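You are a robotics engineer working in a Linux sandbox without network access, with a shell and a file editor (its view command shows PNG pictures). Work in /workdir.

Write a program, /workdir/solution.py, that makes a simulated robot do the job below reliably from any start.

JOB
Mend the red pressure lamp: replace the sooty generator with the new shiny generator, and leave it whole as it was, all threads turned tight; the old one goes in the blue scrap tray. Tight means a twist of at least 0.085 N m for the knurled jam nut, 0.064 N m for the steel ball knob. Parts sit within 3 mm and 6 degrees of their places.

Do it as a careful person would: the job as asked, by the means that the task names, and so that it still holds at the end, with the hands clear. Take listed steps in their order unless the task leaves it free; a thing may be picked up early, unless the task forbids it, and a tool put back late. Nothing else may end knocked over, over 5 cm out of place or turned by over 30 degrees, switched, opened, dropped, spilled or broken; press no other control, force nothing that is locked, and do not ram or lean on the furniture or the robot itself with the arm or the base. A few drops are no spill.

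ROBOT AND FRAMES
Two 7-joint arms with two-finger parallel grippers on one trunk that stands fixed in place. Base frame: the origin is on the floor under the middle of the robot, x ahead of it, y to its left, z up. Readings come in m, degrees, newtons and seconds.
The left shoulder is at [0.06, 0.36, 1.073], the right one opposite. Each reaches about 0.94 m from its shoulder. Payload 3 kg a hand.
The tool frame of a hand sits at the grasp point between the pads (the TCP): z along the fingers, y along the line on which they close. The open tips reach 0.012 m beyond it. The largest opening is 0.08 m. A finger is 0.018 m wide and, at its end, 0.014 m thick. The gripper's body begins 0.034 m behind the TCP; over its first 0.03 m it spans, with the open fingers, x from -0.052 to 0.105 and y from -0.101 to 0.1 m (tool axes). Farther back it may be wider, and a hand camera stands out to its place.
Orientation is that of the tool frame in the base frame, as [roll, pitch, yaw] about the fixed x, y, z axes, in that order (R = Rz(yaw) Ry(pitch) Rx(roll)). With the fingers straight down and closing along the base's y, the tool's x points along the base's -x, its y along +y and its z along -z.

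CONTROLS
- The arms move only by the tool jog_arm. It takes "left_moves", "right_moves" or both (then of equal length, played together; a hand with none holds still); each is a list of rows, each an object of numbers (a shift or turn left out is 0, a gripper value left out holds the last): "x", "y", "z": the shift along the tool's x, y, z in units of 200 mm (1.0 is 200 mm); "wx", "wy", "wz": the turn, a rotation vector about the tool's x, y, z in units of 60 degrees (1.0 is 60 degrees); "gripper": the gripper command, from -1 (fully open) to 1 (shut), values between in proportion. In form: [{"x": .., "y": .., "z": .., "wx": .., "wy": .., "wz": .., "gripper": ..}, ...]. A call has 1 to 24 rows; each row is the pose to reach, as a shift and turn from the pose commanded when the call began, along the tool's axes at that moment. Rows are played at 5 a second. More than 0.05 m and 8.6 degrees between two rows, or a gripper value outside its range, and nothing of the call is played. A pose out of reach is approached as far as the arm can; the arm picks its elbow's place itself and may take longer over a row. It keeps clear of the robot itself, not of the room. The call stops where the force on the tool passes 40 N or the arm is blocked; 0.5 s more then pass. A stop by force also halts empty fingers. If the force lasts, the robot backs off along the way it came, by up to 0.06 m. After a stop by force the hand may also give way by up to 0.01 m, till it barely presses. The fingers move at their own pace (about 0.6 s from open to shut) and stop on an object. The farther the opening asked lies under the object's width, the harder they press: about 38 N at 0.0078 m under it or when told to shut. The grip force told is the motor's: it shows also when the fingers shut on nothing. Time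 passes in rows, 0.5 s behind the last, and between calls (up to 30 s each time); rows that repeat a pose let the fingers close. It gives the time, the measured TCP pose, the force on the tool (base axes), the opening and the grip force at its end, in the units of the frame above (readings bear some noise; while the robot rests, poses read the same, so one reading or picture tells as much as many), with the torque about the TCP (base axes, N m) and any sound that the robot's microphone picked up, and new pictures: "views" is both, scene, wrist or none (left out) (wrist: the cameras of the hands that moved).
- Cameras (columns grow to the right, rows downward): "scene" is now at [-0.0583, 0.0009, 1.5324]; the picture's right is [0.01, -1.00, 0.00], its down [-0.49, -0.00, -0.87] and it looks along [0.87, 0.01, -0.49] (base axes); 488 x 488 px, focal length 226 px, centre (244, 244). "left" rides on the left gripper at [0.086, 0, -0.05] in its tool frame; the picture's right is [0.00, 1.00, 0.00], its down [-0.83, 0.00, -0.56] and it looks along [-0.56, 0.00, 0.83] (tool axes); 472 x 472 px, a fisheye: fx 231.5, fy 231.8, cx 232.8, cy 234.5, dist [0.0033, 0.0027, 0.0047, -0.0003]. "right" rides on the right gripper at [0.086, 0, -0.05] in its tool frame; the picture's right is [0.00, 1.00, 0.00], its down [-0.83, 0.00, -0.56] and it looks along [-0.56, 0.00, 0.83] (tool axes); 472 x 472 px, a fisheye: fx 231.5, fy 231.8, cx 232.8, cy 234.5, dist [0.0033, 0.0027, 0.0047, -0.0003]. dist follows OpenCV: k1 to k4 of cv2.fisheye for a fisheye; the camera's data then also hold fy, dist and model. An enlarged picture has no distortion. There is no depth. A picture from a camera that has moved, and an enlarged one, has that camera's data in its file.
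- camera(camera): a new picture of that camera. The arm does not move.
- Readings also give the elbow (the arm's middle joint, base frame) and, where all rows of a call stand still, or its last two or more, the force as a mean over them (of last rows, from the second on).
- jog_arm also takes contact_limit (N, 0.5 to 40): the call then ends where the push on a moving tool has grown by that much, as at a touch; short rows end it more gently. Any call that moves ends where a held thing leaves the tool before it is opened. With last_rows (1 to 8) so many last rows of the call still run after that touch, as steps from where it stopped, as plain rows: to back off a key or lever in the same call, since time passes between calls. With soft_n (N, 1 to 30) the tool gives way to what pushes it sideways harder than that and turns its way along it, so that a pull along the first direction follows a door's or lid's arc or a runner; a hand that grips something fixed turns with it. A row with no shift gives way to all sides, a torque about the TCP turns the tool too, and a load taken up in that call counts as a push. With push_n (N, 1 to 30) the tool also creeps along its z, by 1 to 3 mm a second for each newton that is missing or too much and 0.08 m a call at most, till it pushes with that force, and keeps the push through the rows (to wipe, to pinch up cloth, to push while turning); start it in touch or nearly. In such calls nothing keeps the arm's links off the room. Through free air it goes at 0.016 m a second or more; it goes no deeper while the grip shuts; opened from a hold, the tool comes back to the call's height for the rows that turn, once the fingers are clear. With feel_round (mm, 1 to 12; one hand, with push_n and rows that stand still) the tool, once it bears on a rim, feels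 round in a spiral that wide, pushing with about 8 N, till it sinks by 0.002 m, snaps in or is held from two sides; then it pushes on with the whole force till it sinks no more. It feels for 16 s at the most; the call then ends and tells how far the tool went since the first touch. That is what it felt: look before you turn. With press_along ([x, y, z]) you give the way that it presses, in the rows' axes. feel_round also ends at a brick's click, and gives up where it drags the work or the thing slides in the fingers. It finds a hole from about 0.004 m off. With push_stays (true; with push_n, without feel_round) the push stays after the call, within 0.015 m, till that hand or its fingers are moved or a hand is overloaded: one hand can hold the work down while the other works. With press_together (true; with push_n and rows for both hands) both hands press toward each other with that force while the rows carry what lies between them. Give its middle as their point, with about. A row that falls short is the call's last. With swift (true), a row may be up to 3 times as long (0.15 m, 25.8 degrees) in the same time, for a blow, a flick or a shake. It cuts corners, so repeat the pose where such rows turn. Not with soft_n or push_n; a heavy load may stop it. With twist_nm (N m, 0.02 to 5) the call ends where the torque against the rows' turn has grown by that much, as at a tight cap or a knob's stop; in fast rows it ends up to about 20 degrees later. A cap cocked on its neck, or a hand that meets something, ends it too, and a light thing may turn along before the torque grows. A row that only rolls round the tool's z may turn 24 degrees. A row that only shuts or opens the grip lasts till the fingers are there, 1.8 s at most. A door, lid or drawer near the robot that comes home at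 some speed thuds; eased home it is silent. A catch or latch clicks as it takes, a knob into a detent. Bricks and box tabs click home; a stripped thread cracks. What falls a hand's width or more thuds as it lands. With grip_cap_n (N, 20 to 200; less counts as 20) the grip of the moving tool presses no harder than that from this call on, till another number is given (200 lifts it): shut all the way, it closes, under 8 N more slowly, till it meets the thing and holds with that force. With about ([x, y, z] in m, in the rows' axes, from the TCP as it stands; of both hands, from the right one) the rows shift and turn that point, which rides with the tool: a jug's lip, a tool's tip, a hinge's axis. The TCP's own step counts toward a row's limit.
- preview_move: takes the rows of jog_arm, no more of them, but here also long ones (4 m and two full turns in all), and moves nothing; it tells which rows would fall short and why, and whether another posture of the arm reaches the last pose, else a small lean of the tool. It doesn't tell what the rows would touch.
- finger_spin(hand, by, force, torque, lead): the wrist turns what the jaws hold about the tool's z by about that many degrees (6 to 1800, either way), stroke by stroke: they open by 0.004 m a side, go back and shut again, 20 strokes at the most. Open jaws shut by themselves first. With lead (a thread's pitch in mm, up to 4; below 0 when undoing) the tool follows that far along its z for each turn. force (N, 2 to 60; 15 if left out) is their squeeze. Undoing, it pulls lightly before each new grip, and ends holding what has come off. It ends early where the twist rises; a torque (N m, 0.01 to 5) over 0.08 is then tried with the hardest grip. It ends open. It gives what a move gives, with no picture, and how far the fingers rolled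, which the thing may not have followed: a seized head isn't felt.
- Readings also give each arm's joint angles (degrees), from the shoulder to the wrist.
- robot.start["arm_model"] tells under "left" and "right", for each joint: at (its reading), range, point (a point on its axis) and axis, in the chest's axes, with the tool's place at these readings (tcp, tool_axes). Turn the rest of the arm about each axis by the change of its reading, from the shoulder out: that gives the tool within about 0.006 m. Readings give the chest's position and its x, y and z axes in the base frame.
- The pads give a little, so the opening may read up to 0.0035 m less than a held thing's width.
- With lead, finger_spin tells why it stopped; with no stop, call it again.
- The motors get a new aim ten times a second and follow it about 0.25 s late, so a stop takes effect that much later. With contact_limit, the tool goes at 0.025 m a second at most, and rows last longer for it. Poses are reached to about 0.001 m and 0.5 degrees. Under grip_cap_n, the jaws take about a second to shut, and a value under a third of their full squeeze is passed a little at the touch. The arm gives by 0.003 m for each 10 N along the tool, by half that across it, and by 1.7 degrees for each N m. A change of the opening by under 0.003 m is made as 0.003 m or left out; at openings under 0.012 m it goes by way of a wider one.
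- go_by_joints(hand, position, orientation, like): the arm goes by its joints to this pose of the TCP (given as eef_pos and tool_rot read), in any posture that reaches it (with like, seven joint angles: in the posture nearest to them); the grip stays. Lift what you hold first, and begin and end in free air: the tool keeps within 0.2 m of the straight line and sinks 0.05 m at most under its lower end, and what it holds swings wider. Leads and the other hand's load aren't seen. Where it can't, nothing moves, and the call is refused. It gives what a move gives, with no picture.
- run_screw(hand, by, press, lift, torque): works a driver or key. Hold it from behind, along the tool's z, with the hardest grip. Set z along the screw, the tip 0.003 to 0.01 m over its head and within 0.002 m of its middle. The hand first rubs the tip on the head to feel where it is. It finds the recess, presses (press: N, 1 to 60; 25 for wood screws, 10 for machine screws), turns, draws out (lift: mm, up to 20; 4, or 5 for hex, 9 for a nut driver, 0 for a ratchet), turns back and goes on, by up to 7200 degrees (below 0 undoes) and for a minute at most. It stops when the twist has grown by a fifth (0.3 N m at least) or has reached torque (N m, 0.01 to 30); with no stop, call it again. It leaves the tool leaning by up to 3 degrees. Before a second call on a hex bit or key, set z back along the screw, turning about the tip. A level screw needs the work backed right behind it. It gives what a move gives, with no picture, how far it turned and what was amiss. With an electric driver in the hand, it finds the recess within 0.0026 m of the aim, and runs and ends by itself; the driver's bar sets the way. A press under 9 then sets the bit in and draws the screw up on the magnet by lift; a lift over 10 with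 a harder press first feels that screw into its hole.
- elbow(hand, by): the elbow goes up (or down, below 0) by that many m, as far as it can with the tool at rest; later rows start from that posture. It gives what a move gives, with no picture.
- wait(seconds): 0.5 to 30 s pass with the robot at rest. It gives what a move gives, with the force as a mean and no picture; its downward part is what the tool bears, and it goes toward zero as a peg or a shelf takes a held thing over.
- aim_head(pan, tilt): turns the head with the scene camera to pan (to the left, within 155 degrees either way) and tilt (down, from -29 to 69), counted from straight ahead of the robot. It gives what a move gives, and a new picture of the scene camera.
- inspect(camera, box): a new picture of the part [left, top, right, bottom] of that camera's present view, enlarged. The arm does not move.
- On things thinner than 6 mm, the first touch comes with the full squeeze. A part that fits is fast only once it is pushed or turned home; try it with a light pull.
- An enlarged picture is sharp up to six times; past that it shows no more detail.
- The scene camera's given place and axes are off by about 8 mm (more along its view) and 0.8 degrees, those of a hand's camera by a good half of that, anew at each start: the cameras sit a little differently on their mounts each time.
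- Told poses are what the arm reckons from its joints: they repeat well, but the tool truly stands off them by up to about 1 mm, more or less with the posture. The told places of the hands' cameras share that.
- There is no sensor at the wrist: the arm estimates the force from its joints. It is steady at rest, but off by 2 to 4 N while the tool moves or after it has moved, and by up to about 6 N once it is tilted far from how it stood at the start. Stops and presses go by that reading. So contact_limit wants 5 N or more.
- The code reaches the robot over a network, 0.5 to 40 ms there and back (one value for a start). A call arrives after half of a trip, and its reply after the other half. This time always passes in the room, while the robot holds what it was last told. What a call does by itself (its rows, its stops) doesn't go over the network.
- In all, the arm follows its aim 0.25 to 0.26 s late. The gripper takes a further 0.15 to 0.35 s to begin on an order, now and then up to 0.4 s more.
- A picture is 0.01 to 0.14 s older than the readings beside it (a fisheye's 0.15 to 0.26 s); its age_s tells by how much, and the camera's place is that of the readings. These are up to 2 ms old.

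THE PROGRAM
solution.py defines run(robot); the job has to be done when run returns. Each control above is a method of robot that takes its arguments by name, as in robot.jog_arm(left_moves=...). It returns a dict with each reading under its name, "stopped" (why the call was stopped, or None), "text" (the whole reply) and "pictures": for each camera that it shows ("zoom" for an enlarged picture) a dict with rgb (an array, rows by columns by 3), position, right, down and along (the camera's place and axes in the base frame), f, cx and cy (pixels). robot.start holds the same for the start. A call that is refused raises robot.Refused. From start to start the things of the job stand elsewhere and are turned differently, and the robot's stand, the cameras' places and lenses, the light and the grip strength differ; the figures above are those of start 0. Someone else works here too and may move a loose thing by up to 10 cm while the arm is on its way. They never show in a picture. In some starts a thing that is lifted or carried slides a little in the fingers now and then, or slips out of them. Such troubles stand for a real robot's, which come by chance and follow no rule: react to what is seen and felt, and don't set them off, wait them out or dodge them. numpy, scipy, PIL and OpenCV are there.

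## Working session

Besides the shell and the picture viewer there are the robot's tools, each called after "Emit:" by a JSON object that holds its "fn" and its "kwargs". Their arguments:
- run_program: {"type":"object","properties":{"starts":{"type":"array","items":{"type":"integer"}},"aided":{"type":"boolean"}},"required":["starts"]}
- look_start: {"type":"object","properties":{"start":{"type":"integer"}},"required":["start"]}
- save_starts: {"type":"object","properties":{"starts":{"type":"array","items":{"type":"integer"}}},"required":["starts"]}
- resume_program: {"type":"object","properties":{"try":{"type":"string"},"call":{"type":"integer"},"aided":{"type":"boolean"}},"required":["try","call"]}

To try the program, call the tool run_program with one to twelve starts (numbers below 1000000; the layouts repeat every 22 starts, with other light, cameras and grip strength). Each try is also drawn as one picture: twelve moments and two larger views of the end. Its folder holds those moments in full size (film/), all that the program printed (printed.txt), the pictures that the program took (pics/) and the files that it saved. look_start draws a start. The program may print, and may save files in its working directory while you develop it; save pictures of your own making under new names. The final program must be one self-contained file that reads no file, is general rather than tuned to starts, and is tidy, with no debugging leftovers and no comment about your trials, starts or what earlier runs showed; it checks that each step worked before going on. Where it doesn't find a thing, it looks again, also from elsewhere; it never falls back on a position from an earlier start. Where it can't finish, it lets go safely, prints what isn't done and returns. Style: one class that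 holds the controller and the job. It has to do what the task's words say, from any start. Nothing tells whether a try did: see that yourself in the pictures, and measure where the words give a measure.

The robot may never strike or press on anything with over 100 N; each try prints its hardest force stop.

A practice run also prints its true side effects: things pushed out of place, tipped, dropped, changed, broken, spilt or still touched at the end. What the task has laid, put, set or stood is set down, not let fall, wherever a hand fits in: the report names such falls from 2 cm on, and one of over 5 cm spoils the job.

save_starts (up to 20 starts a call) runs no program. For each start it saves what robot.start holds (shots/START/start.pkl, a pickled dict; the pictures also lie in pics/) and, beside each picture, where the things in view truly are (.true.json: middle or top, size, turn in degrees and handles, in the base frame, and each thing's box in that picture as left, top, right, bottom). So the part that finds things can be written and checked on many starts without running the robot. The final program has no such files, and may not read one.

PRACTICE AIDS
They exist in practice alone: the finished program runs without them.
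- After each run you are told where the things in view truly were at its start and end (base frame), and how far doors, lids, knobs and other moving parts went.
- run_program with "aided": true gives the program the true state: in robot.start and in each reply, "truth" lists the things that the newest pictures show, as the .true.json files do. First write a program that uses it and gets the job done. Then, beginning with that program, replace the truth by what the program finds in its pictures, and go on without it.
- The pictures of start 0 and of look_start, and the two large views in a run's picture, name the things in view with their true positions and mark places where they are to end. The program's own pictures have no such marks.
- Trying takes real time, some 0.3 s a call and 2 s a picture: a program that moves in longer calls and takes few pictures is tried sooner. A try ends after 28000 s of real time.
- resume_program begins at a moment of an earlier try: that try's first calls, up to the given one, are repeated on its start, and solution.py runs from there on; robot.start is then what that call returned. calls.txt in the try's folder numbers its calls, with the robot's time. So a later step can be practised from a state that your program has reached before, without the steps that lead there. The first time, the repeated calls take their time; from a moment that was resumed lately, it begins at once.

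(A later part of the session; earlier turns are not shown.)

```bash
cd /workdir; ls; ls runs | tail -15; wc -l dev/final.py; sed -n 1,330p dev/final.py
```

```text
__pycache__
dev
lib.py
pics
runs
shots
solution.py
start0
tools
043_start8
043_start9
044_start0
045_start1
045_start12
045_start15
045_start18
045_start22
045_start23
045_start26
045_start30
045_start33
045_start34
045_start38
045_start40
1393 dev/final.py
"""Mends the red pressure lamp: takes it apart, swaps the generator and puts it together again.

The left hand handles the parts and finds them by fitting wire models to its camera's pictures.
The right hand holds the lamp down and scraps the sooty generator.
Lengths are in metres and angles in degrees, unless a comment says otherwise.
"""
from contextlib import suppress
from functools import cache
from itertools import islice, product
from types import SimpleNamespace

import cv2
import numpy as np
from scipy.spatial.distance import cdist
from scipy.spatial.transform import Rotation

UP = np.array([0., 0., 1.])

# ---------------------------------------------------------------- the robot

SHOULDERS = {'left': np.array([.06, .36, 1.073]), 'right': np.array([.06, -.36, 1.073])}
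WRIST_BACK, WRIST_ASIDE, ARM_LENGTH = .207, .088, .7135
CAMERA_PLACE = np.array([.086, 0, -.05])
CAMERA_AXES = np.array([[0, 1, 0], [-.82687, 0, -.5624], [-.5624, 0, .82687]])
# Convex pieces of a finger, by their end faces in mm: half width, inner and outer side, place along the tool.
FINGER = [[(9, 0, 14, 11), (9, 0, 15, -9)], [(10, 8, 16, -9), (11, 16, 28, -25), (11, 10, 28, -36)]]
# Boxes in mm (x, y and z range in the tool frame): palm, camera, cable box and wrist.
HAND = [(-22, 22, -102, 102, -50, -34), (-32, 32, -102, 102, -104, -50), (65, 115, -25, 25, -105, -45),
        (-56, -30, -30, 30, -90, -50), (-48, 48, -48, 48, -260, -104)]
# The forearm's end in mm (toward the elbow, sideways, along the tool), from the wrist.
FOREARM = (33, 160, -60, 130, -55, 55)

# ---------------------------------------------------------------- the lamp and its repair board


def wall(radius, low, high):
    return radius, 0, 0, low, 0, 0, high


def model(least, size, middle, rings=(), rods=(), solids=(), tint=(0, np.inf)):
    """A wire model in mm: rings (radius, z), rods (radius, two ends), upright cylinders that hide what is behind.

    least is the support at which it counts as seen, size and middle (a height) frame its picture,
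    and tint bounds the ratio of blue to red in its colour.
    """
    return dict(least=least, size=size / 1000, middle=middle / 1000, tint=tint, turn=np.eye(3), yaw=0,
                rings=np.reshape(rings, (-1, 2)) / 1000, rods=np.reshape(rods, (-1, 7)) / 1000,
                solids=np.reshape(solids, (-1, 5)) / 1000)


GREY, BRASS_OR_RED = (.6, np.inf), (0, .44)
MODELS = {
    'board': model(.3, 600, 0, rods=[(0, x, y, 0, x, y + 140, 0) for x in (-110, 110) for y in (-280, -140, 0, 140)]
                   + [(0, -110, y, 0, 110, y, 0) for y in (-280, 280)], solids=[(0, 0, 70, 0, 260)]),
    'block': model(.6, 70, 14, rings=[(6.3, 14)]),
    'gallery': model(.4, 160, 120, rings=[(51.5, 120.9), (49.7, 114.5), (59.7, 113.8), (36.7, 115.7)]),
    'stub': model(.45, 70, 126, rings=[(6.1, 125.6), (3.2, 126.7)]),
    'stud': model(.4, 70, 265, rings=[(2, 271)], rods=[wall(3, 260, 269)]),
    'knob': model(.38, 80, 12, rings=[(8.8, 21.9), (12.1, 6), (8.4, .5), (3, 0)], rods=[wall(12.25, 6, 18)],
                  solids=[(0, 0, 12.1, 6, 19), (0, 0, 8.4, 0, 21.9)], tint=GREY),
    'hood': model(.5, 170, 25, rings=[(65.45, 8.9), (29, 48.4)], solids=[(0, 0, 29, 46, 48.4)], tint=BRASS_OR_RED),
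    'globe': model(.5, 150, 75, rings=[(46.5, 99), (48.75, 99.6), (46.6, 1.5), (48.85, 1.8)]),
    'burner': model(.35, 140, 85, rings=[(2, 158), (5.55, .6), (7.7, 10.3)],
                    rods=[wall(3, 104, 156), (0, 8, -5, 99, 8, 5, 99), (0, -35, -5, 88, -35, 5, 88)]
                    + [(0, -32, y, 97, -6, y, 97) for y in (-7.8, 7.8)]
                    + [(3.9, 0, 9 * side, 94.5, 0, 20 * side, 94.5) for side in (-1, 1)],
                    solids=[(0, 0, 5.55, 0, 86), (0, 0, 7.7, 10.3, 12), (-27, 0, 8, 75, 86), (-14, 0, 7, 80, 97)]),
    'cup': model(.4, 80, 8, rings=[(12.7, 12.7), (11.9, 13.1), (3.65, 12.2), (5.05, 12.2), (12.8, 1.3), (3.65, 0)],
                 rods=[wall(12.85, 2, 12)], solids=[(0, 0, 12.7, 0, 12.2)], tint=GREY),
    'nut': model(.45, 80, 20, rings=[(9.4, 29.8), (3.65, 29.8), (10.4, 1.5), (9.4, 0), (6.3, 0)],
                 rods=[wall(10.3, 2, 28)], solids=[(0, 0, 9.4, 0, 29.8), (0, 0, 10.3, 0, 28.5)], tint=BRASS_OR_RED),
    'new generator': model(.4, 100, 45, rings=[(5, 11.8), (5, 10.3), (2.8, .8), (1.15, 82)],
                           rods=[wall(2.95, 14, 74)], solids=[(0, 0, 2.8, 0, 76), (0, 0, 5, 10, 11.8)],
                           tint=BRASS_OR_RED),
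}
MODELS['old generator'] = dict(MODELS['new generator'], tint=GREY)


def part(base, seat, grip, width, opening, force, hover, columns, proud=0., beside=0., rights=0, doubt=1.):
    """How a part sits on the lamp and how it is handled.

    Fitted, its foot is seat over the board, in line with base; it rests proud of that till screwed or pushed home.
    It is gripped at grip over its foot and beside its axis; hover above that, the hand stops to look.
    columns are cylinders (radius, height) that contain it.
    A part that can be picked up after toppling rights itself from a lean of up to rights.
    It counts as tipped in the fingers if that makes its picture's support better by doubt.
    """
    return SimpleNamespace(base=base, seat=seat, grip=grip, width=width, opening=opening, force=force, hover=hover,
                           columns=columns, radius=columns[0][0], length=columns[-1][1], proud=proud, beside=beside,
                           rights=rights, doubt=doubt)


PARTS = {
    'knob': part('stud', .260, .015, .0243, .040, 25, .035, [(.0123, .0225)], proud=.006, rights=16),
    'hood': part('stud', .206, .044, .0574, .080, 25, .045, [(.066, .020), (.048, .034), (.030, .053)], doubt=.05),
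    'globe': part('gallery', .113, .098, .0040, .012, 30, .060, [(.049, .100)], beside=.0475, doubt=.04),
    'burner': part('gallery', .113, .131, .0055, .020, 200, .045, [(.040, .100), (.004, .158)], proud=.0013, doubt=.16),
    'cup': part('stub', .146, .020, .0255, .037, 20, .055, [(.0128, .013)], rights=21),
    'nut': part('stub', .116, .023, .0203, .031, 30, .070, [(.0104, .030)], proud=.0055, rights=16),
    'old generator': part('stub', .116, .056, .0050, .022, 30, .040, [(.0045, .012), (.003, .082)], rights=2),
    'new generator': part('stub', .116, .061, .0053, .022, 30, .040, [(.0045, .012), (.003, .082)], rights=2,
                          doubt=.035),
}
STUB_RADIUS, DECK, THREAD_PITCH = .027, .115, .001
BOARD_HALF, BOARD_THICK = (.11, .28), .012
TRAY_SIDES, TRAY_FLOOR, TRAY_RIM = (.09, .125), .004, .018
# Where parts wait: on the board, in its frame, or on the lamp's deck, in the lamp's frame.
BLOCK = (.055, .16, 0)
BOARD_PLACES = {'knob': (-.088, .105, 0), 'hood': (-.047, .22, 0), 'new generator': (-.06, -.135, .004)}
DECK_PLACES = {'cup': (.028, 0, DECK), 'nut': (.005, -.032, DECK)}
# Rings (radius, height) round the part of the lamp that hides what is on the board behind it.
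FOUNT = [(.068, .005), (.068, .045), (.059, .114)]
# Upright tubes (x, y, height, outer radius, inner radius or -1 if solid) that contain the fixed things:
# the fount, gallery, rim, socket, stub and valve wheel, and the board's block, holder, peg and cleats.
LAMP_BODY = [(0, 0, .066, .072, -1), (0, 0, .112, .061, -1), (0, 0, .119, .052, .05), (0, 0, .124, .008, -1),
             (-.027, 0, .127, .006, -1), (-.07, 0, .1, .018, -1)]
FIXTURES = [(.055, .16, .014, .018, -1), (-.06, -.135, .014, .018, -1), (-.06, .135, .014, .005, -1),
            (-.04, -.069, .008, .014, -1), (-.04, .069, .008, .014, -1), (.08, 0, .008, .014, -1)]

# ---------------------------------------------------------------- ways of working

# Hand poses (yaw, tilt, place from the hood's foot) from which the camera's mount is measured.
CALIBRATION_POSES = [(70, 0, (0, 0, .125)), (0, 20, (0, 0, .12)), (0, 0, (-.02, 0, .115)), (-90, 0, (0, 0, .11)),
                     (-180, -45, (-.05, 0, .13)), (-120, -45, (-.03, -.03, .14)), (-150, -20, (-.06, -.03, .17))]
# Hand poses (yaw, tilt, shift) from which to look for a thing that isn't where it was.
VANTAGES = [(-150, -30, (-.09, -.03, 0)), (-100, -30, (-.02, -.12, 0)), (-75, 0, (0, -.02, 0)), (0, 0, (0, 0, 0))]
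# How a held part may have moved in the fingers: by how much it has sunk, give or take how much, and its tipping.
SLIDES = [(0, .001, 0), (.007, .012, 0), (.005, .01, 8)]
# Sideways shifts to try when a part doesn't go in.
NUDGES = np.array([(0, 0, 0), (0, 0, 0), (1, 0, 0), (-1, 0, 0), (0, 1, 0), (0, -1, 0)]) * .0015
LOOKOUT, RIGHT_REST = 1.3, np.array([.5, -.3, 1.15])
STROKE = 72
# The left hand's range of yaw, and the least gap that it keeps from other things.
YAWS, MARGIN = (-195, 80), .003

# ---------------------------------------------------------------- geometry


def rotations(vectors):
    return Rotation.from_rotvec(vectors, degrees=True).as_matrix()


def rotation_vector(matrix):
    return Rotation.from_matrix(matrix).as_rotvec(degrees=True)


def toward(angle):
    return rotations(angle * UP)[:, 0]


def bearing(vector):
    return np.degrees(np.arctan2(vector[1], vector[0]))


def wrap(angle):
    return (angle + 180) % 360 - 180


def level(point, z):
    return np.array([point[0], point[1], z])


def apart(a, b):
    return np.hypot(a[0] - b[0], a[1] - b[1])


def attitude(yaw, tilt):
    """The tool's axes: fingers down and swung by tilt toward yaw, with the camera on the other side."""
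    return rotations(yaw * UP) @ rotations([0, -tilt, 0]) @ np.diag([-1., 1, -1])


def in_reach(hand, tcp, tool):
    wrist = tool.T @ (tcp - SHOULDERS[hand]) - WRIST_BACK * UP
    return np.hypot(np.hypot(wrist[0], wrist[1]) - WRIST_ASIDE, wrist[2]) <= ARM_LENGTH


def leaned(hand, tcp, tool):
    """The tool's axes, leaned outward no more than the arm needs to reach tcp."""
    axis = np.cross(tcp - SHOULDERS[hand], UP)
    leans = rotations(np.outer(np.arange(0, 50, .25), axis / np.linalg.norm(axis))) @ tool
    return next((axes for axes in leans if in_reach(hand, tcp, axes)), leans[-1])


def lean(turn):
    """By how much a part turned that way leans: 0 upright, 90 on its side, 180 on its head."""
    return np.degrees(np.arccos(np.clip(turn[2, 2], -1, 1)))


def foot_height(name, turn):
    """How high a part's foot is over the surface that it rests on, turned that way."""
    if lean(turn) < 1:
        return 0.
    return PARTS[name].radius * np.hypot(turn[0, 2], turn[1, 2]) - PARTS[name].length * min(turn[2, 2], 0)


def gap(points, tubes):
    """The least distance of some points from upright tubes; below zero if one lies inside."""
    aside = cdist(points[:, :2], tubes[:, :2])
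    return np.maximum(np.maximum(aside - tubes[:, 3], tubes[:, 4] - aside), points[:, 2:] - tubes[:, 2]).min(initial=1)


def jog_row(shift, turn):
    return dict(zip(('x', 'y', 'z', 'wx', 'wy', 'wz'), map(float, [*shift / .2, *turn / 60])))


@cache
def box_points(box):
    sides = np.reshape(box, (3, 2))
    lines = [np.linspace(low, high, int(abs(high - low) / 8) + 2) for low, high in sides]
    points = np.stack(np.meshgrid(*lines), -1).reshape(-1, 3)
    return points[(points[..., None] == sides).any((1, 2))] / 1000


def arm_points(hand, tcp, tool, opening):
    """Points all over the hand and the end of its forearm."""
    fingers = [(-10, 10, side * round(opening * 500), side * (round(opening * 500) + thick), *span)
               for side in (-1, 1) for thick, span in ((15, (-9, 12)), (28, (-34, -14)))]
    wrist = tcp - WRIST_BACK * tool[:, 2]
    elbow = SHOULDERS[hand] + .2 * toward(bearing(tcp - SHOULDERS[hand])) + .26 * UP
    aside = np.cross(elbow - wrist, tool[:, 2])
    aside /= np.linalg.norm(aside)
    return np.vstack([tcp + box_points(box) @ tool.T for box in HAND + fingers]
                     + [wrist + box_points(FOREARM) @ np.array([np.cross(tool[:, 2], aside), aside, tool[:, 2]])])


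# ---------------------------------------------------------------- vision
# A mount is the camera's shift and turn from its told place on the hand.
# A state is a model's place and its turn about its middle, followed by a mount: twelve numbers.
# That turn is counted about the base's axes, swung by the model's yaw.


def sample(image, pixels):
    return cv2.remap(image, pixels.astype(np.float32), None, cv2.INTER_LINEAR)


def camera(view, mount):
    eye = view['tcp'] + (CAMERA_PLACE + mount[..., :3]) @ view['tool'].T
    return eye, CAMERA_AXES @ np.swapaxes(view['tool'] @ rotations(mount[..., 3:]), -1, -2)


def rays(view, mount, pixels):
    """The camera's place and the directions, one unit deep, in which it sees the pixels."""
    eye, axes = camera(view, mount)
    return eye, np.insert((pixels - view['centre']) / view['f'], 2, 1, axis=-1) @ axes


def project(view, mount, points):
    eye, axes = camera(view, mount)
    seen = (points - eye) @ axes.T
    return np.clip(seen[:, :2] / np.maximum(seen[:, 2:], .005) * view['f'] + view['centre'], -9e3, 9e3).astype(np.int32)


def leave_out(view, mount, pieces):
    """Takes what some convex pieces, given by their corners, cover out of the picture's mask."""
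    for piece in pieces:
        cv2.fillConvexPoly(view['free'], cv2.convexHull(project(view, mount, piece)), 0)


def tinted(view, shape):
    """Where the picture has a model's colour."""
    rgb = cv2.GaussianBlur(view['rgb'].astype(np.float32), (0, 0), 1.) + 4
    return (shape['tint'][0] * rgb[..., 0] < rgb[..., 2]) & (rgb[..., 2] < shape['tint'][1] * rgb[..., 0])


def make_view(picture, tcp, opening, mount):
    """An enlarged picture with its edge directions and a mask that leaves out the hand."""
    told = np.array([picture[axis] for axis in ('right', 'down', 'along')])
    image = cv2.GaussianBlur(np.log(picture['rgb'].astype(np.float32) + 25), (0, 0), 1.)
    dx, dy = (cv2.Sobel(image, cv2.CV_32F, *order, scale=.125) for order in ((1, 0), (0, 1)))
    xx, xy, yy = (dx * dx).sum(2), (dx * dy).sum(2), (dy * dy).sum(2)
    view = dict(tcp=tcp, tool=Rotation.from_matrix(told.T @ CAMERA_AXES).as_matrix(), image=image,
                rgb=picture['rgb'], edges=np.dstack([xx - yy, 2 * xy]) / (xx + yy + .03 ** 2)[..., None],
                free=np.ones(image.shape[:2], np.float32), f=picture['f'], centre=(picture['cx'], picture['cy']))
    pieces = [[(sx * x, sy * (opening * 500 + y), z) for x, *ys, z in piece for y in ys for sx in (-1, 1)]
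              for piece in FINGER for sy in (-1, 1)]
    pieces.append([(x, y, z) for x, z in ((22, -33), (32, -70)) for y in (-60, 60)])
    leave_out(view, mount, [np.array(piece) / 1000 @ view['tool'].T + tcp for piece in pieces])
    return dict(view, free=cv2.erode(view['free'], np.ones((5, 5))))


def outline(shape, eyes):
    """Points on a model's edges, their directions and whether they show, for each eye in the model's frame."""
    points, tangents = [], []
    for radius, z in shape['rings']:
        count = int(np.clip(radius * 2000, 14, 56))
        angles = np.arctan2(eyes[:, 1:2], eyes[:, :1]) + (np.arange(count) + .5) * 2 * np.pi / count
        points.append(np.dstack([radius * np.cos(angles), radius * np.sin(angles), np.full_like(angles, z)]))
        tangents.append(np.dstack([-np.sin(angles), np.cos(angles), np.zeros_like(angles)]))
    for rod in shape['rods']:
        radius, first, last = rod[0], rod[1:4], rod[4:]
        length = np.linalg.norm(last - first)
        line, axis = np.linspace(first, last, int(np.clip(length * 400, 4, 14))), (last - first) / length
        beside = np.cross(axis, eyes - first)
        distance = np.linalg.norm(beside, axis=1, keepdims=True) + 1e-9
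        near = np.minimum(radius / distance, 1)
        for side in (-1, 1) if radius else (1,):
            rim = near * np.cross(beside, axis) + side * np.sqrt(1 - near ** 2) * beside
            points.append(line + (radius / distance * rim)[:, None])
            tangents.append(np.broadcast_to(axis, points[-1].shape))
    points, tangents = np.concatenate(points, 1), np.concatenate(tangents, 1)
    shows, sight = np.ones(points.shape[:2], bool), eyes[:, None] - points
    for x, y, radius, low, high in shape['solids']:
        start, way = points[..., :2] - (x, y), sight[..., :2]
        ends = [(z - points[..., 2]) / (sight[..., 2] + 1e-9) for z in (low + .0003, high - .0003)]
        first, last = np.clip(np.minimum(*ends), 0, 1), np.clip(np.maximum(*ends), 0, 1)
        nearest = np.clip(-(start * way).sum(2) / ((way ** 2).sum(2) + 1e-12), first, last)
        shows &= (last <= first) | (np.linalg.norm(start + nearest[..., None] * way, axis=2) > radius - .0003)
    return points, tangents, shows


def turned(shape, states):
    return rotations(states[..., 3:6] @ rotations(-shape['yaw'] * UP)) @ shape['turn']


def drawn(view, shape, states):
    """For each state the pixels of a model's edges, their normals, their weights and whether they face the camera."""
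    eyes, axes = camera(view, states[:, 6:])
    turn, middle = turned(shape, states), shape['middle'] * UP
    eyes = np.einsum('bji,bj->bi', turn, eyes - states[:, :3] - shape['turn'] @ middle) + middle
    axes = np.swapaxes(axes @ turn, 1, 2)
    points, tangents, shows = outline(shape, eyes)
    points, tangents = (points - eyes[:, None]) @ axes, tangents @ axes
    flat = points[..., :2] / np.maximum(points[..., 2:], .005)
    along = tangents[..., :2] - flat * tangents[..., 2:]
    normals = along[..., ::-1] * (1, -1) / (np.linalg.norm(along, axis=2, keepdims=True) + 1e-9)
    pixels = flat * view['f'] + view['centre']
    return pixels, normals, shows * sample(view['free'], pixels), shows


def support(view, shape, states, blur=0.):
```

```bash
cd /workdir; sed -n 330,700p dev/final.py
```

```text
def support(view, shape, states, blur=0.):
    """How well the picture's edges follow the model in each state: about 0 by chance, 1 at the very best."""
    edges = cv2.GaussianBlur(view['edges'], (0, 0), blur) if blur else view['edges']
    scores = []
    for some in np.array_split(states, len(states) // 2000 + 1):
        pixels, normals, weights, shows = drawn(view, shape, some)
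        seen, x, y = sample(edges, pixels), normals[..., 0], normals[..., 1]
        match = seen[..., 0] * (x * x - y * y) + seen[..., 1] * 2 * x * y
        scores.append((match * weights).sum(1) / np.maximum(weights.sum(1), .4 * shows.sum(1) + 1))
    return np.concatenate(scores)


def nearest_edges(view, pixels, normals, reach):
    """For each point the way along its normal to the likeliest edge, and how clear that edge is."""
    steps = np.arange(-2 * reach - 2, 2 * reach + 2.1, .5)
    across = pixels[:, None] + normals[:, None] * steps[:, None]
    slope = np.linalg.norm(np.gradient(sample(view['image'], across), axis=1), axis=2) * 2
    before, peak, after = slope[:, :-2], slope[:, 1:-1], slope[:, 2:]
    clear = (peak > before) * (peak >= after) * peak ** 2 / (peak ** 2 + .03 ** 2)
    best = (clear * np.sqrt(peak) * np.exp(-.5 * (steps[1:-1] / reach) ** 2)).argmax(1)
    before, peak, after, clear = (values[np.arange(len(best)), best] for values in (before, peak, after, clear))
    return steps[best + 1] + .25 * (before - after) / np.minimum(before - 2 * peak + after, -1e-9), clear


def refine(views, shape, state, guess, spread, reaches):
    """Robust least squares that draws the model's edges onto those of the pictures."""
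    free = np.flatnonzero(spread)
    units = np.eye(12)[free] * spread
    for reach in reaches:
        slopes, gaps, weights = [], [], []
        for view in views:
            pixels, normals, weight, _ = drawn(view, shape, np.vstack([state, state + units * 1e-3]))
            gap, clear = nearest_edges(view, pixels[0], normals[0], reach)
            slopes.append(((pixels[1:] - pixels[0]) * normals[0]).sum(2).T * 1e3)
            gaps.append(gap)
            weights.append(weight[0] * clear)
        slopes, gaps, weights = np.vstack(slopes), np.concatenate(gaps), np.concatenate(weights)
        step, to_guess = np.zeros(len(free)), (guess - state)[free] / spread[free]
        for scale in (reach, reach / 2, reach / 2):
            weighted = slopes.T * .3 * weights / (1 + ((gaps - slopes @ step) / scale) ** 2) ** 2
            step = np.linalg.solve(weighted @ slopes + 4 * np.eye(len(free)), weighted @ gaps + 4 * to_guess)
        state = state + step @ units
    return state


def locate(view, shape, foot, spread, mount, budget=12000, keep=8, by_tint=False):
    """The likeliest fits of a model near foot, best first. spread bounds its place and then its turn.

    budget bounds the number of states tried; by_tint leaves out those whose middle has the wrong colour.
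    """
    guess = np.r_[foot, 0, 0, 0, mount]
    spread = np.pad(np.array(spread, float), (0, 12 - len(spread)))
    units = np.eye(12)[np.flatnonzero(spread)] * spread
    pixels, normals, _, shows = drawn(view, shape, np.vstack([guess, guess + units * 1e-3]))
    travel = np.sqrt(((((pixels[1:] - pixels[0]) * normals[0]).sum(2) * 1e3)[:, shows[0]] ** 2).mean(1))
    pitch = 2.
    while np.prod(2 * np.round(travel / pitch) + 1) > budget:
        pitch *= 1.05
    counts = np.round(travel / pitch).astype(int)
    cells = np.indices(2 * counts + 1).reshape(len(units), -1).T - counts
    states = guess + cells / np.maximum(counts, 1) @ units
    scores, fits, tried = np.full(len(states), -1.), [], np.ones(len(states), bool)
    if by_tint:
        fitting = np.pad(cv2.dilate(tinted(view, shape) * view['free'], np.ones((5, 5))), (0, 1))
        middles = project(view, mount, states[:, :3] + shape['turn'][:, 2] * shape['middle'])
        x, y = np.clip(middles, -1, np.array(fitting.shape[::-1]) - 1).T
        tried = fitting[y, x] > 0
    if tried.any():
        scores[tried] = support(view, shape, states[tried], pitch / 2)
    while len(fits) < keep and scores.max() > -1:
        best = scores.argmax()
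        scores[np.abs(cells - cells[best]).max(1) <= 2] = -1
        state = refine([view], shape, states[best], guess, spread, (pitch + 1, 2.5, 2, 1.5, 1.5))
        turn, middle = turned(shape, state), state[:3] + shape['turn'][:, 2] * shape['middle']
        fits.append(SimpleNamespace(foot=middle - turn[:, 2] * shape['middle'], middle=middle, turn=turn,
                                    support=support(view, shape, state[None])[0]))
    return sorted(fits, key=lambda fit: -fit.support)


def has_tint(view, shape, fit, mount):
    """Whether the picture has the model's colour inside its outline."""
    pixels, _, weights, _ = drawn(view, dict(shape, turn=fit.turn), np.r_[fit.foot, 0, 0, 0, mount][None])
    rim = pixels[weights > .5].astype(np.int32)
    if len(rim) < 5:
        return False
    inside = cv2.fillConvexPoly(np.zeros(view['free'].shape, np.uint8), cv2.convexHull(rim), 1) * view['free'] > 0
    return tinted(view, shape)[inside].sum() > inside.sum() / 2


def colour_mask(view, channel, ratio):
    """Where one colour channel outweighs both others by that ratio."""
    rgb = cv2.GaussianBlur(view['rgb'].astype(np.float32), (0, 0), 1.) + 8
    return ((rgb[..., channel] > ratio * np.delete(rgb, channel, 2).max(2)) * view['free'] > 0).astype(np.uint8)


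def red_patches(view, mount):
    """The camera's place and the ways to the largest red patches, each as long as if the patch were the hood."""
    red = cv2.morphologyEx(colour_mask(view, 0, 1.7), cv2.MORPH_CLOSE, np.ones((5, 5)))
    cv2.drawContours(red, cv2.findContours(red, cv2.RETR_EXTERNAL, cv2.CHAIN_APPROX_SIMPLE)[0], -1, 1, cv2.FILLED)
    inside = cv2.distanceTransform(red, cv2.DIST_L2, 5)
    for _ in range(3):
        _, radius, _, middle = cv2.minMaxLoc(inside)
        if radius > view['f'] / 40:
            cv2.circle(inside, middle, int(radius * 1.5), 0, cv2.FILLED)
            eye, ray = rays(view, mount, np.array(middle))
            yield eye, ray * MODELS['hood']['rings'][0, 0] * view['f'] / radius


def find_hood(views, mount):
    """The foot of the red hood, tried at the red patches of some pictures, or None."""
    fits = [locate(view, MODELS['hood'], eye + way * share - .015 * UP, [.03] * 3, mount, 5000)[0]
            for view in views for eye, way in red_patches(view, mount) for share in (.6, .7, .8, .9, 1.)]
    best = max(fits, key=lambda fit: fit.support, default=None)
    return best.foot if best and best.support > MODELS['hood']['least'] + .1 else None


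def find_tray(view, z):
    """The blue tray whose rim is at height z: its middle, its direction and the covered share of its floor."""
    blue, trays = colour_mask(view, 2, 1.25), []
    patches = cv2.morphologyEx(blue, cv2.MORPH_CLOSE, np.ones((25, 25)))
    for contour in cv2.findContours(patches, cv2.RETR_EXTERNAL, cv2.CHAIN_APPROX_SIMPLE)[0]:
        eye, ways = rays(view, np.zeros(6), contour[:, 0])
        if ways[:, 2].max() < -.2:
            corners = eye + ways * (z - eye[2]) / ways[:, 2:]
            middle, sides, angle = cv2.minAreaRect(corners[:, :2].astype(np.float32))
            inside = cv2.drawContours(np.zeros_like(blue), [contour], -1, 1, cv2.FILLED)
            inside = cv2.distanceTransform(inside, cv2.DIST_L2, 5)
            floor = (inside >= .35 * inside.max()) * view['free'] > 0
            trays.append(SimpleNamespace(misfit=np.abs(np.sort(sides) - TRAY_SIDES).max(), middle=level(middle, z),
                                         yaw=angle + 90 * (sides[1] > sides[0]),
                                         covered=(floor > blue).sum() / max(floor.sum(), 1)))
    best = min(trays, key=lambda tray: tray.misfit, default=None)
    return best if best and best.misfit < .025 else None


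class Mender:
    """The controller and the job. A step that goes wrong raises RuntimeError and is then tried again."""

    def __init__(self, robot):
        self.robot, self.now, self.at_rest = robot, robot.start, False
        self.lenses = robot.start.get('pictures')
        self.aims = {hand: (self.heading(hand), 0) for hand in SHOULDERS}
        self.held = dict.fromkeys(SHOULDERS)
        self.mount = np.zeros(6)
        self.board, self.board_yaw, self.burner_yaw = None, 0., 0.
        self.places, self.tray = {}, None
        # How parts that were lost from the hand or from sight are turned; they may have toppled.
        self.fallen = {}

    # ------------------------------------------------------------ the arms

    def call(self, control, **arguments):
        reply = getattr(self.robot, control)(**arguments)
        self.at_rest = control in ('wait', 'inspect')
        if 'left_eef_pos' in reply:
            self.now = reply
        return reply

    def tcp(self, hand='left'):
        return np.array(self.now[hand + '_eef_pos'])

    def tool(self, hand='left'):
        return Rotation.from_euler('xyz', self.now[hand + '_tool_rot'], degrees=True).as_matrix()

    def heading(self, hand, near=0.):
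        """The hand's yaw, counted so that it lies within half a turn of near."""
        return near + wrap(bearing(self.tool(hand)[:, 1]) - 90 - near)

    def jog(self, rows, hand='left', **limits):
        """Plays rows. Returns False if a contact or twist limit ended them."""
        stop = self.call('jog_arm', **{hand + '_moves': rows}, **limits)['stopped']
        unasked = stop and 'as much as' not in stop and 'amount asked' not in stop
        if unasked:
            self.call('wait', seconds=1.5)
        self.check_hold(hand)
        if unasked:
            raise RuntimeError(stop)
        return not stop

    def move(self, to, yaw=None, tilt=None, hand='left', step=.04, turn=8., opening=None, **limits):
        """Moves the TCP straight to a point. Returns False if a limit stopped it on the way."""
        last_yaw, last_tilt = self.aims[hand]
        yaw, tilt = last_yaw if yaw is None else yaw, last_tilt if tilt is None else tilt
        while True:
            start, axes, last_yaw = self.tcp(hand), self.tool(hand), self.heading(hand, last_yaw)
            swing = yaw - last_yaw
            tip = rotation_vector(rotations(-swing * UP) @ attitude(yaw, tilt) @ axes.T)
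            count = int(max(np.linalg.norm(to - start) / step, np.hypot(swing, np.linalg.norm(tip)) / turn))
            while True:
                count += 1
                shares = np.arange(1, min(count, 24) + 1) / count
                shifts = np.outer(shares, to - start)
                tools = [leaned(hand, start + shift, rotations(share * swing * UP) @ rotations(share * tip) @ axes)
                         for share, shift in zip(shares, shifts)]
                if all(np.linalg.norm(rotation_vector(a.T @ b)) < 8.5 for a, b in zip([axes] + tools, tools)):
                    break
            rows = [jog_row(axes.T @ shift, rotation_vector(axes.T @ tool)) for shift, tool in zip(shifts, tools)]
            if opening is not None:
                rows[0]['gripper'] = 1 - opening / .04
            try:
                arrived = self.jog(rows, hand, **limits)
            finally:
                last_yaw = self.heading(hand, last_yaw + swing * shares[-1] / 2)
                self.aims[hand] = last_yaw, tilt
            if not arrived or count <= 24:
                self.aims[hand] = yaw, tilt
                if arrived and np.linalg.norm(self.tcp(hand) - to) > .015:
                    raise RuntimeError(f'the {hand} hand falls short of its aim')
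                return arrived

    def rise(self, by, hand='left', **options):
        return self.move(self.tcp(hand) + by * UP, hand=hand, **options)

    def grip(self, opening, hand='left', force=200):
        self.jog([{'gripper': 1 - opening / .04}], hand, grip_cap_n=force)

    def travel(self, to, yaw, tilt=0, opening=None):
        """Takes the empty left hand to a point: up, over everything and down, unless it is nearly there."""
        if apart(self.tcp(), to) > .01 or abs(yaw - self.aims['left'][0]) > 10 or tilt != self.aims['left'][1]:
            height = max(self.top() + .04, self.board[2] + .29, to[2])
            if self.tcp()[2] < height - .005:
                self.move(level(self.tcp(), height))
            self.move(level(to, height), yaw, tilt, opening=opening)
        self.move(to, yaw, tilt, opening=opening)

    def rest_left(self):
        """Takes the left hand aside, and brings its elbow back over the forearm if it has wandered."""
        self.travel(self.on_board(-.14, .13, .36), -60)
        joints = list(self.now['left_joint angles'])
        if abs(joints[2] - 8) > 12:
            joints[0], joints[2] = joints[0] + joints[2] - 8, 8
            with suppress(self.robot.Refused):
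                self.call('go_by_joints', hand='left', position=self.now['left_eef_pos'],
                          orientation=self.now['left_tool_rot'], like=joints)

    def rest_right(self):
        """Draws the right hand back along its fingers and takes it aside."""
        if np.linalg.norm(self.tcp('right') - RIGHT_REST) > .02:
            self.rise(.015, 'right')
            self.move(self.tcp('right') - .1 * self.tool('right')[:, 2], hand='right')
            self.move(level(self.tcp('right'), max(self.tcp('right')[2], self.board[2] + .18)), hand='right')
            self.move(RIGHT_REST, 40, 30, 'right')

    # ------------------------------------------------------------ where things are

    def on_board(self, *place):
        return self.board + rotations(self.board_yaw * UP) @ place

    def lamp_yaw(self):
        return bearing(self.places['gallery'] - self.places['stub'])

    def on_lamp(self, *place):
        return self.places['gallery'] + rotations(self.lamp_yaw() * UP) @ place

    def seat(self, name):
        return self.places[PARTS[name].base] + PARTS[name].seat * UP

    def mouth(self, name):
        """Where a part comes to rest on the lamp before it is screwed or pushed home."""
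        return self.seat(name) + PARTS[name].proud * UP

    def parking(self, name):
        if name in DECK_PLACES:
            return self.on_lamp(*DECK_PLACES[name])
        if name in BOARD_PLACES:
            return self.on_board(*BOARD_PLACES[name])
        return self.places['block'] + (.003 if name == 'burner' else 0) * UP

    def turn(self, name):
        return self.fallen.get(name, rotations(self.burner_yaw * UP))

    def is_near(self, name, place, within=.012):
        return np.linalg.norm(self.places[name] - place) < within and lean(self.turn(name)) < 25

    def is_astray(self, name):
        return not self.is_near(name, self.seat(name)) and not self.is_near(name, self.parking(name))

    def ground(self, point):
        """The point of the board, or of the table round it, that lies under a point."""
        off = np.abs((point - self.board) @ rotations(self.board_yaw * UP))[:2] > BOARD_HALF
        return level(point, self.board[2] - BOARD_THICK * off.any())

    def tubes(self, without=None):
        """Upright tubes (middle of the top, outer and inner radius) that contain all that stands on the board."""
        away = [without] + [held.name for held in self.held.values() if held]
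        tubes = [(*self.on_lamp(*tube[:3]), *tube[3:]) for tube in LAMP_BODY]
        tubes += [(*self.on_board(*tube[:3]), *tube[3:]) for tube in FIXTURES]
        tubes += [(*foot + height * UP, radius, -1) for name, foot in self.places.items()
                  if name in PARTS and name not in away for radius, height in PARTS[name].columns]
        if self.tray and without:
            rim = [(x / 10 * TRAY_SIDES[1], y / 8 * TRAY_SIDES[0], 0) for x in range(-5, 6) for y in range(-4, 5)
                   if abs(x) == 5 or abs(y) == 4]
            tubes += [(*self.tray.middle + rotations(self.tray.yaw * UP) @ point, .003, -1) for point in rim]
        return np.array(tubes)

    def top(self):
        return self.tubes()[:, 2].max()

    def room(self, hand, tcp, tool, opening, floor, without=None):
        """The least gap between the hand in that pose and other things, unknown ones beyond the board included."""
        points, tubes = arm_points(hand, tcp, tool, opening), self.tubes(without)
        x, y, z = ((points - self.board) @ rotations(self.board_yaw * UP)).T
        beyond = np.maximum(np.minimum(.17 - x, .3 - y), np.maximum(z - .28, -BOARD_HALF[0] - x)).min()
        over = points[:, 2].min() - min(floor, self.board[2])
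        return min(4 * over, beyond, gap(points[points[:, 2] < tubes[:, 2].max() + .012], tubes), .012)

    # ------------------------------------------------------------ looking

    def look(self, point, size, hand='left'):
        """An enlarged picture that shows about that size round a point."""
        if not self.at_rest:
            self.call('wait', seconds=.5)
        lens, mount = self.lenses[hand], self.mount * (hand == 'left')
        eye, axes = camera(dict(tcp=self.tcp(hand), tool=self.tool(hand)), mount)
        ray = axes @ (point - eye)
        aside = np.hypot(ray[0], ray[1]) + 1e-9
        half = np.clip(lens['f'] * np.arctan2(size / 2, np.linalg.norm(ray)), 40, 160)
        middle = (lens['cx'], lens['cy']) + lens['f'] * np.arctan2(aside, ray[2]) * ray[:2] / aside
        middle = np.clip(middle, 20 + half, len(lens['rgb']) - 20 - half)
        reply = self.call('inspect', camera=hand, box=[int(edge) for edge in (*(middle - half), *(middle + half))])
        return make_view(reply['pictures']['zoom'], self.tcp(hand), self.now[hand + '_opening'], mount)

    def sight(self, name, ground, spread, budget=12000):
        """A look for a thing that rests over a point, in each posture that it may have: the picture and the fits."""
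        shape, fits = MODELS[name], []
        postures = [(rotations(self.burner_yaw * UP), 40 * (name == 'burner'))]
        if name in self.fallen and PARTS[name].rights and np.linalg.norm(ground - self.mouth(name)) > .007:
            postures.append((rotations([0, 90, 0]), 180))
            if PARTS[name].length < 4 * PARTS[name].radius:
                postures.append((rotations([0, 180, 0]), 0))
        view = self.look(ground + shape['middle'] * UP, shape['size'] + 2 * max(spread - .015, 0))
        if name in self.fallen and ground[2] < self.board[2] + DECK / 2:
            fount = [radius * toward(angle) + z * UP for radius, z in FOUNT for angle in range(0, 360, 15)]
            leave_out(view, self.mount, [self.places['gallery'] + fount])
        for turn, twist in postures:
            foot = level(ground - turn[:, 2] * shape['middle'], ground[2] + foot_height(name, turn))
            fits += locate(view, dict(shape, turn=turn), foot, [spread, spread, 0, 0, 0, twist], self.mount,
                           budget * (1 + twist // 45), int(8 + 200 * spread), spread > .02)
        return view, sorted(fits, key=lambda fit: -fit.support)

    def note(self, name, fit):
        shift = fit.foot - self.places[name]
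        for moved in ('gallery', 'stub', 'stud') if name == 'gallery' else (name,):
            self.places[moved] = self.places[moved] + shift
        if name in self.fallen:
            self.fallen[name] = fit.turn
        if name == 'burner':
            self.burner_yaw = bearing(fit.turn[:, 0])

    def find(self, name, spread=.008):
        """Looks for a thing where it should be, and notes its exact place. Returns whether it is there."""
        ground = self.places[name]
        if name in self.fallen:
            turn = self.fallen[name]
            ground = level(ground + turn[:, 2] * MODELS[name]['middle'], ground[2] - foot_height(name, turn))
        fit = self.sight(name, ground, spread)[1][0]
        found = fit.support > MODELS[name]['least'] + .05 * (name in self.fallen)
        if found:
            self.note(name, fit)
        return found

    def search(self, name):
        """Looks for a part all over the board and the lamp's deck. Returns whether it is found."""
        shape, found, tubes = MODELS[name], [], self.tubes(name)
        self.fallen.setdefault(name, self.turn(name))
        areas = [(self.on_board(0, y, 0), .13) for y in (-.22, 0, .22)]
        if PARTS[name].base == 'stub':
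            areas.append((self.on_lamp(0, 0, DECK), .045))

        def plausible(view, fits):
            return (fit for fit in fits if (name == 'globe' or gap(fit.middle[None], tubes) > 0)
```

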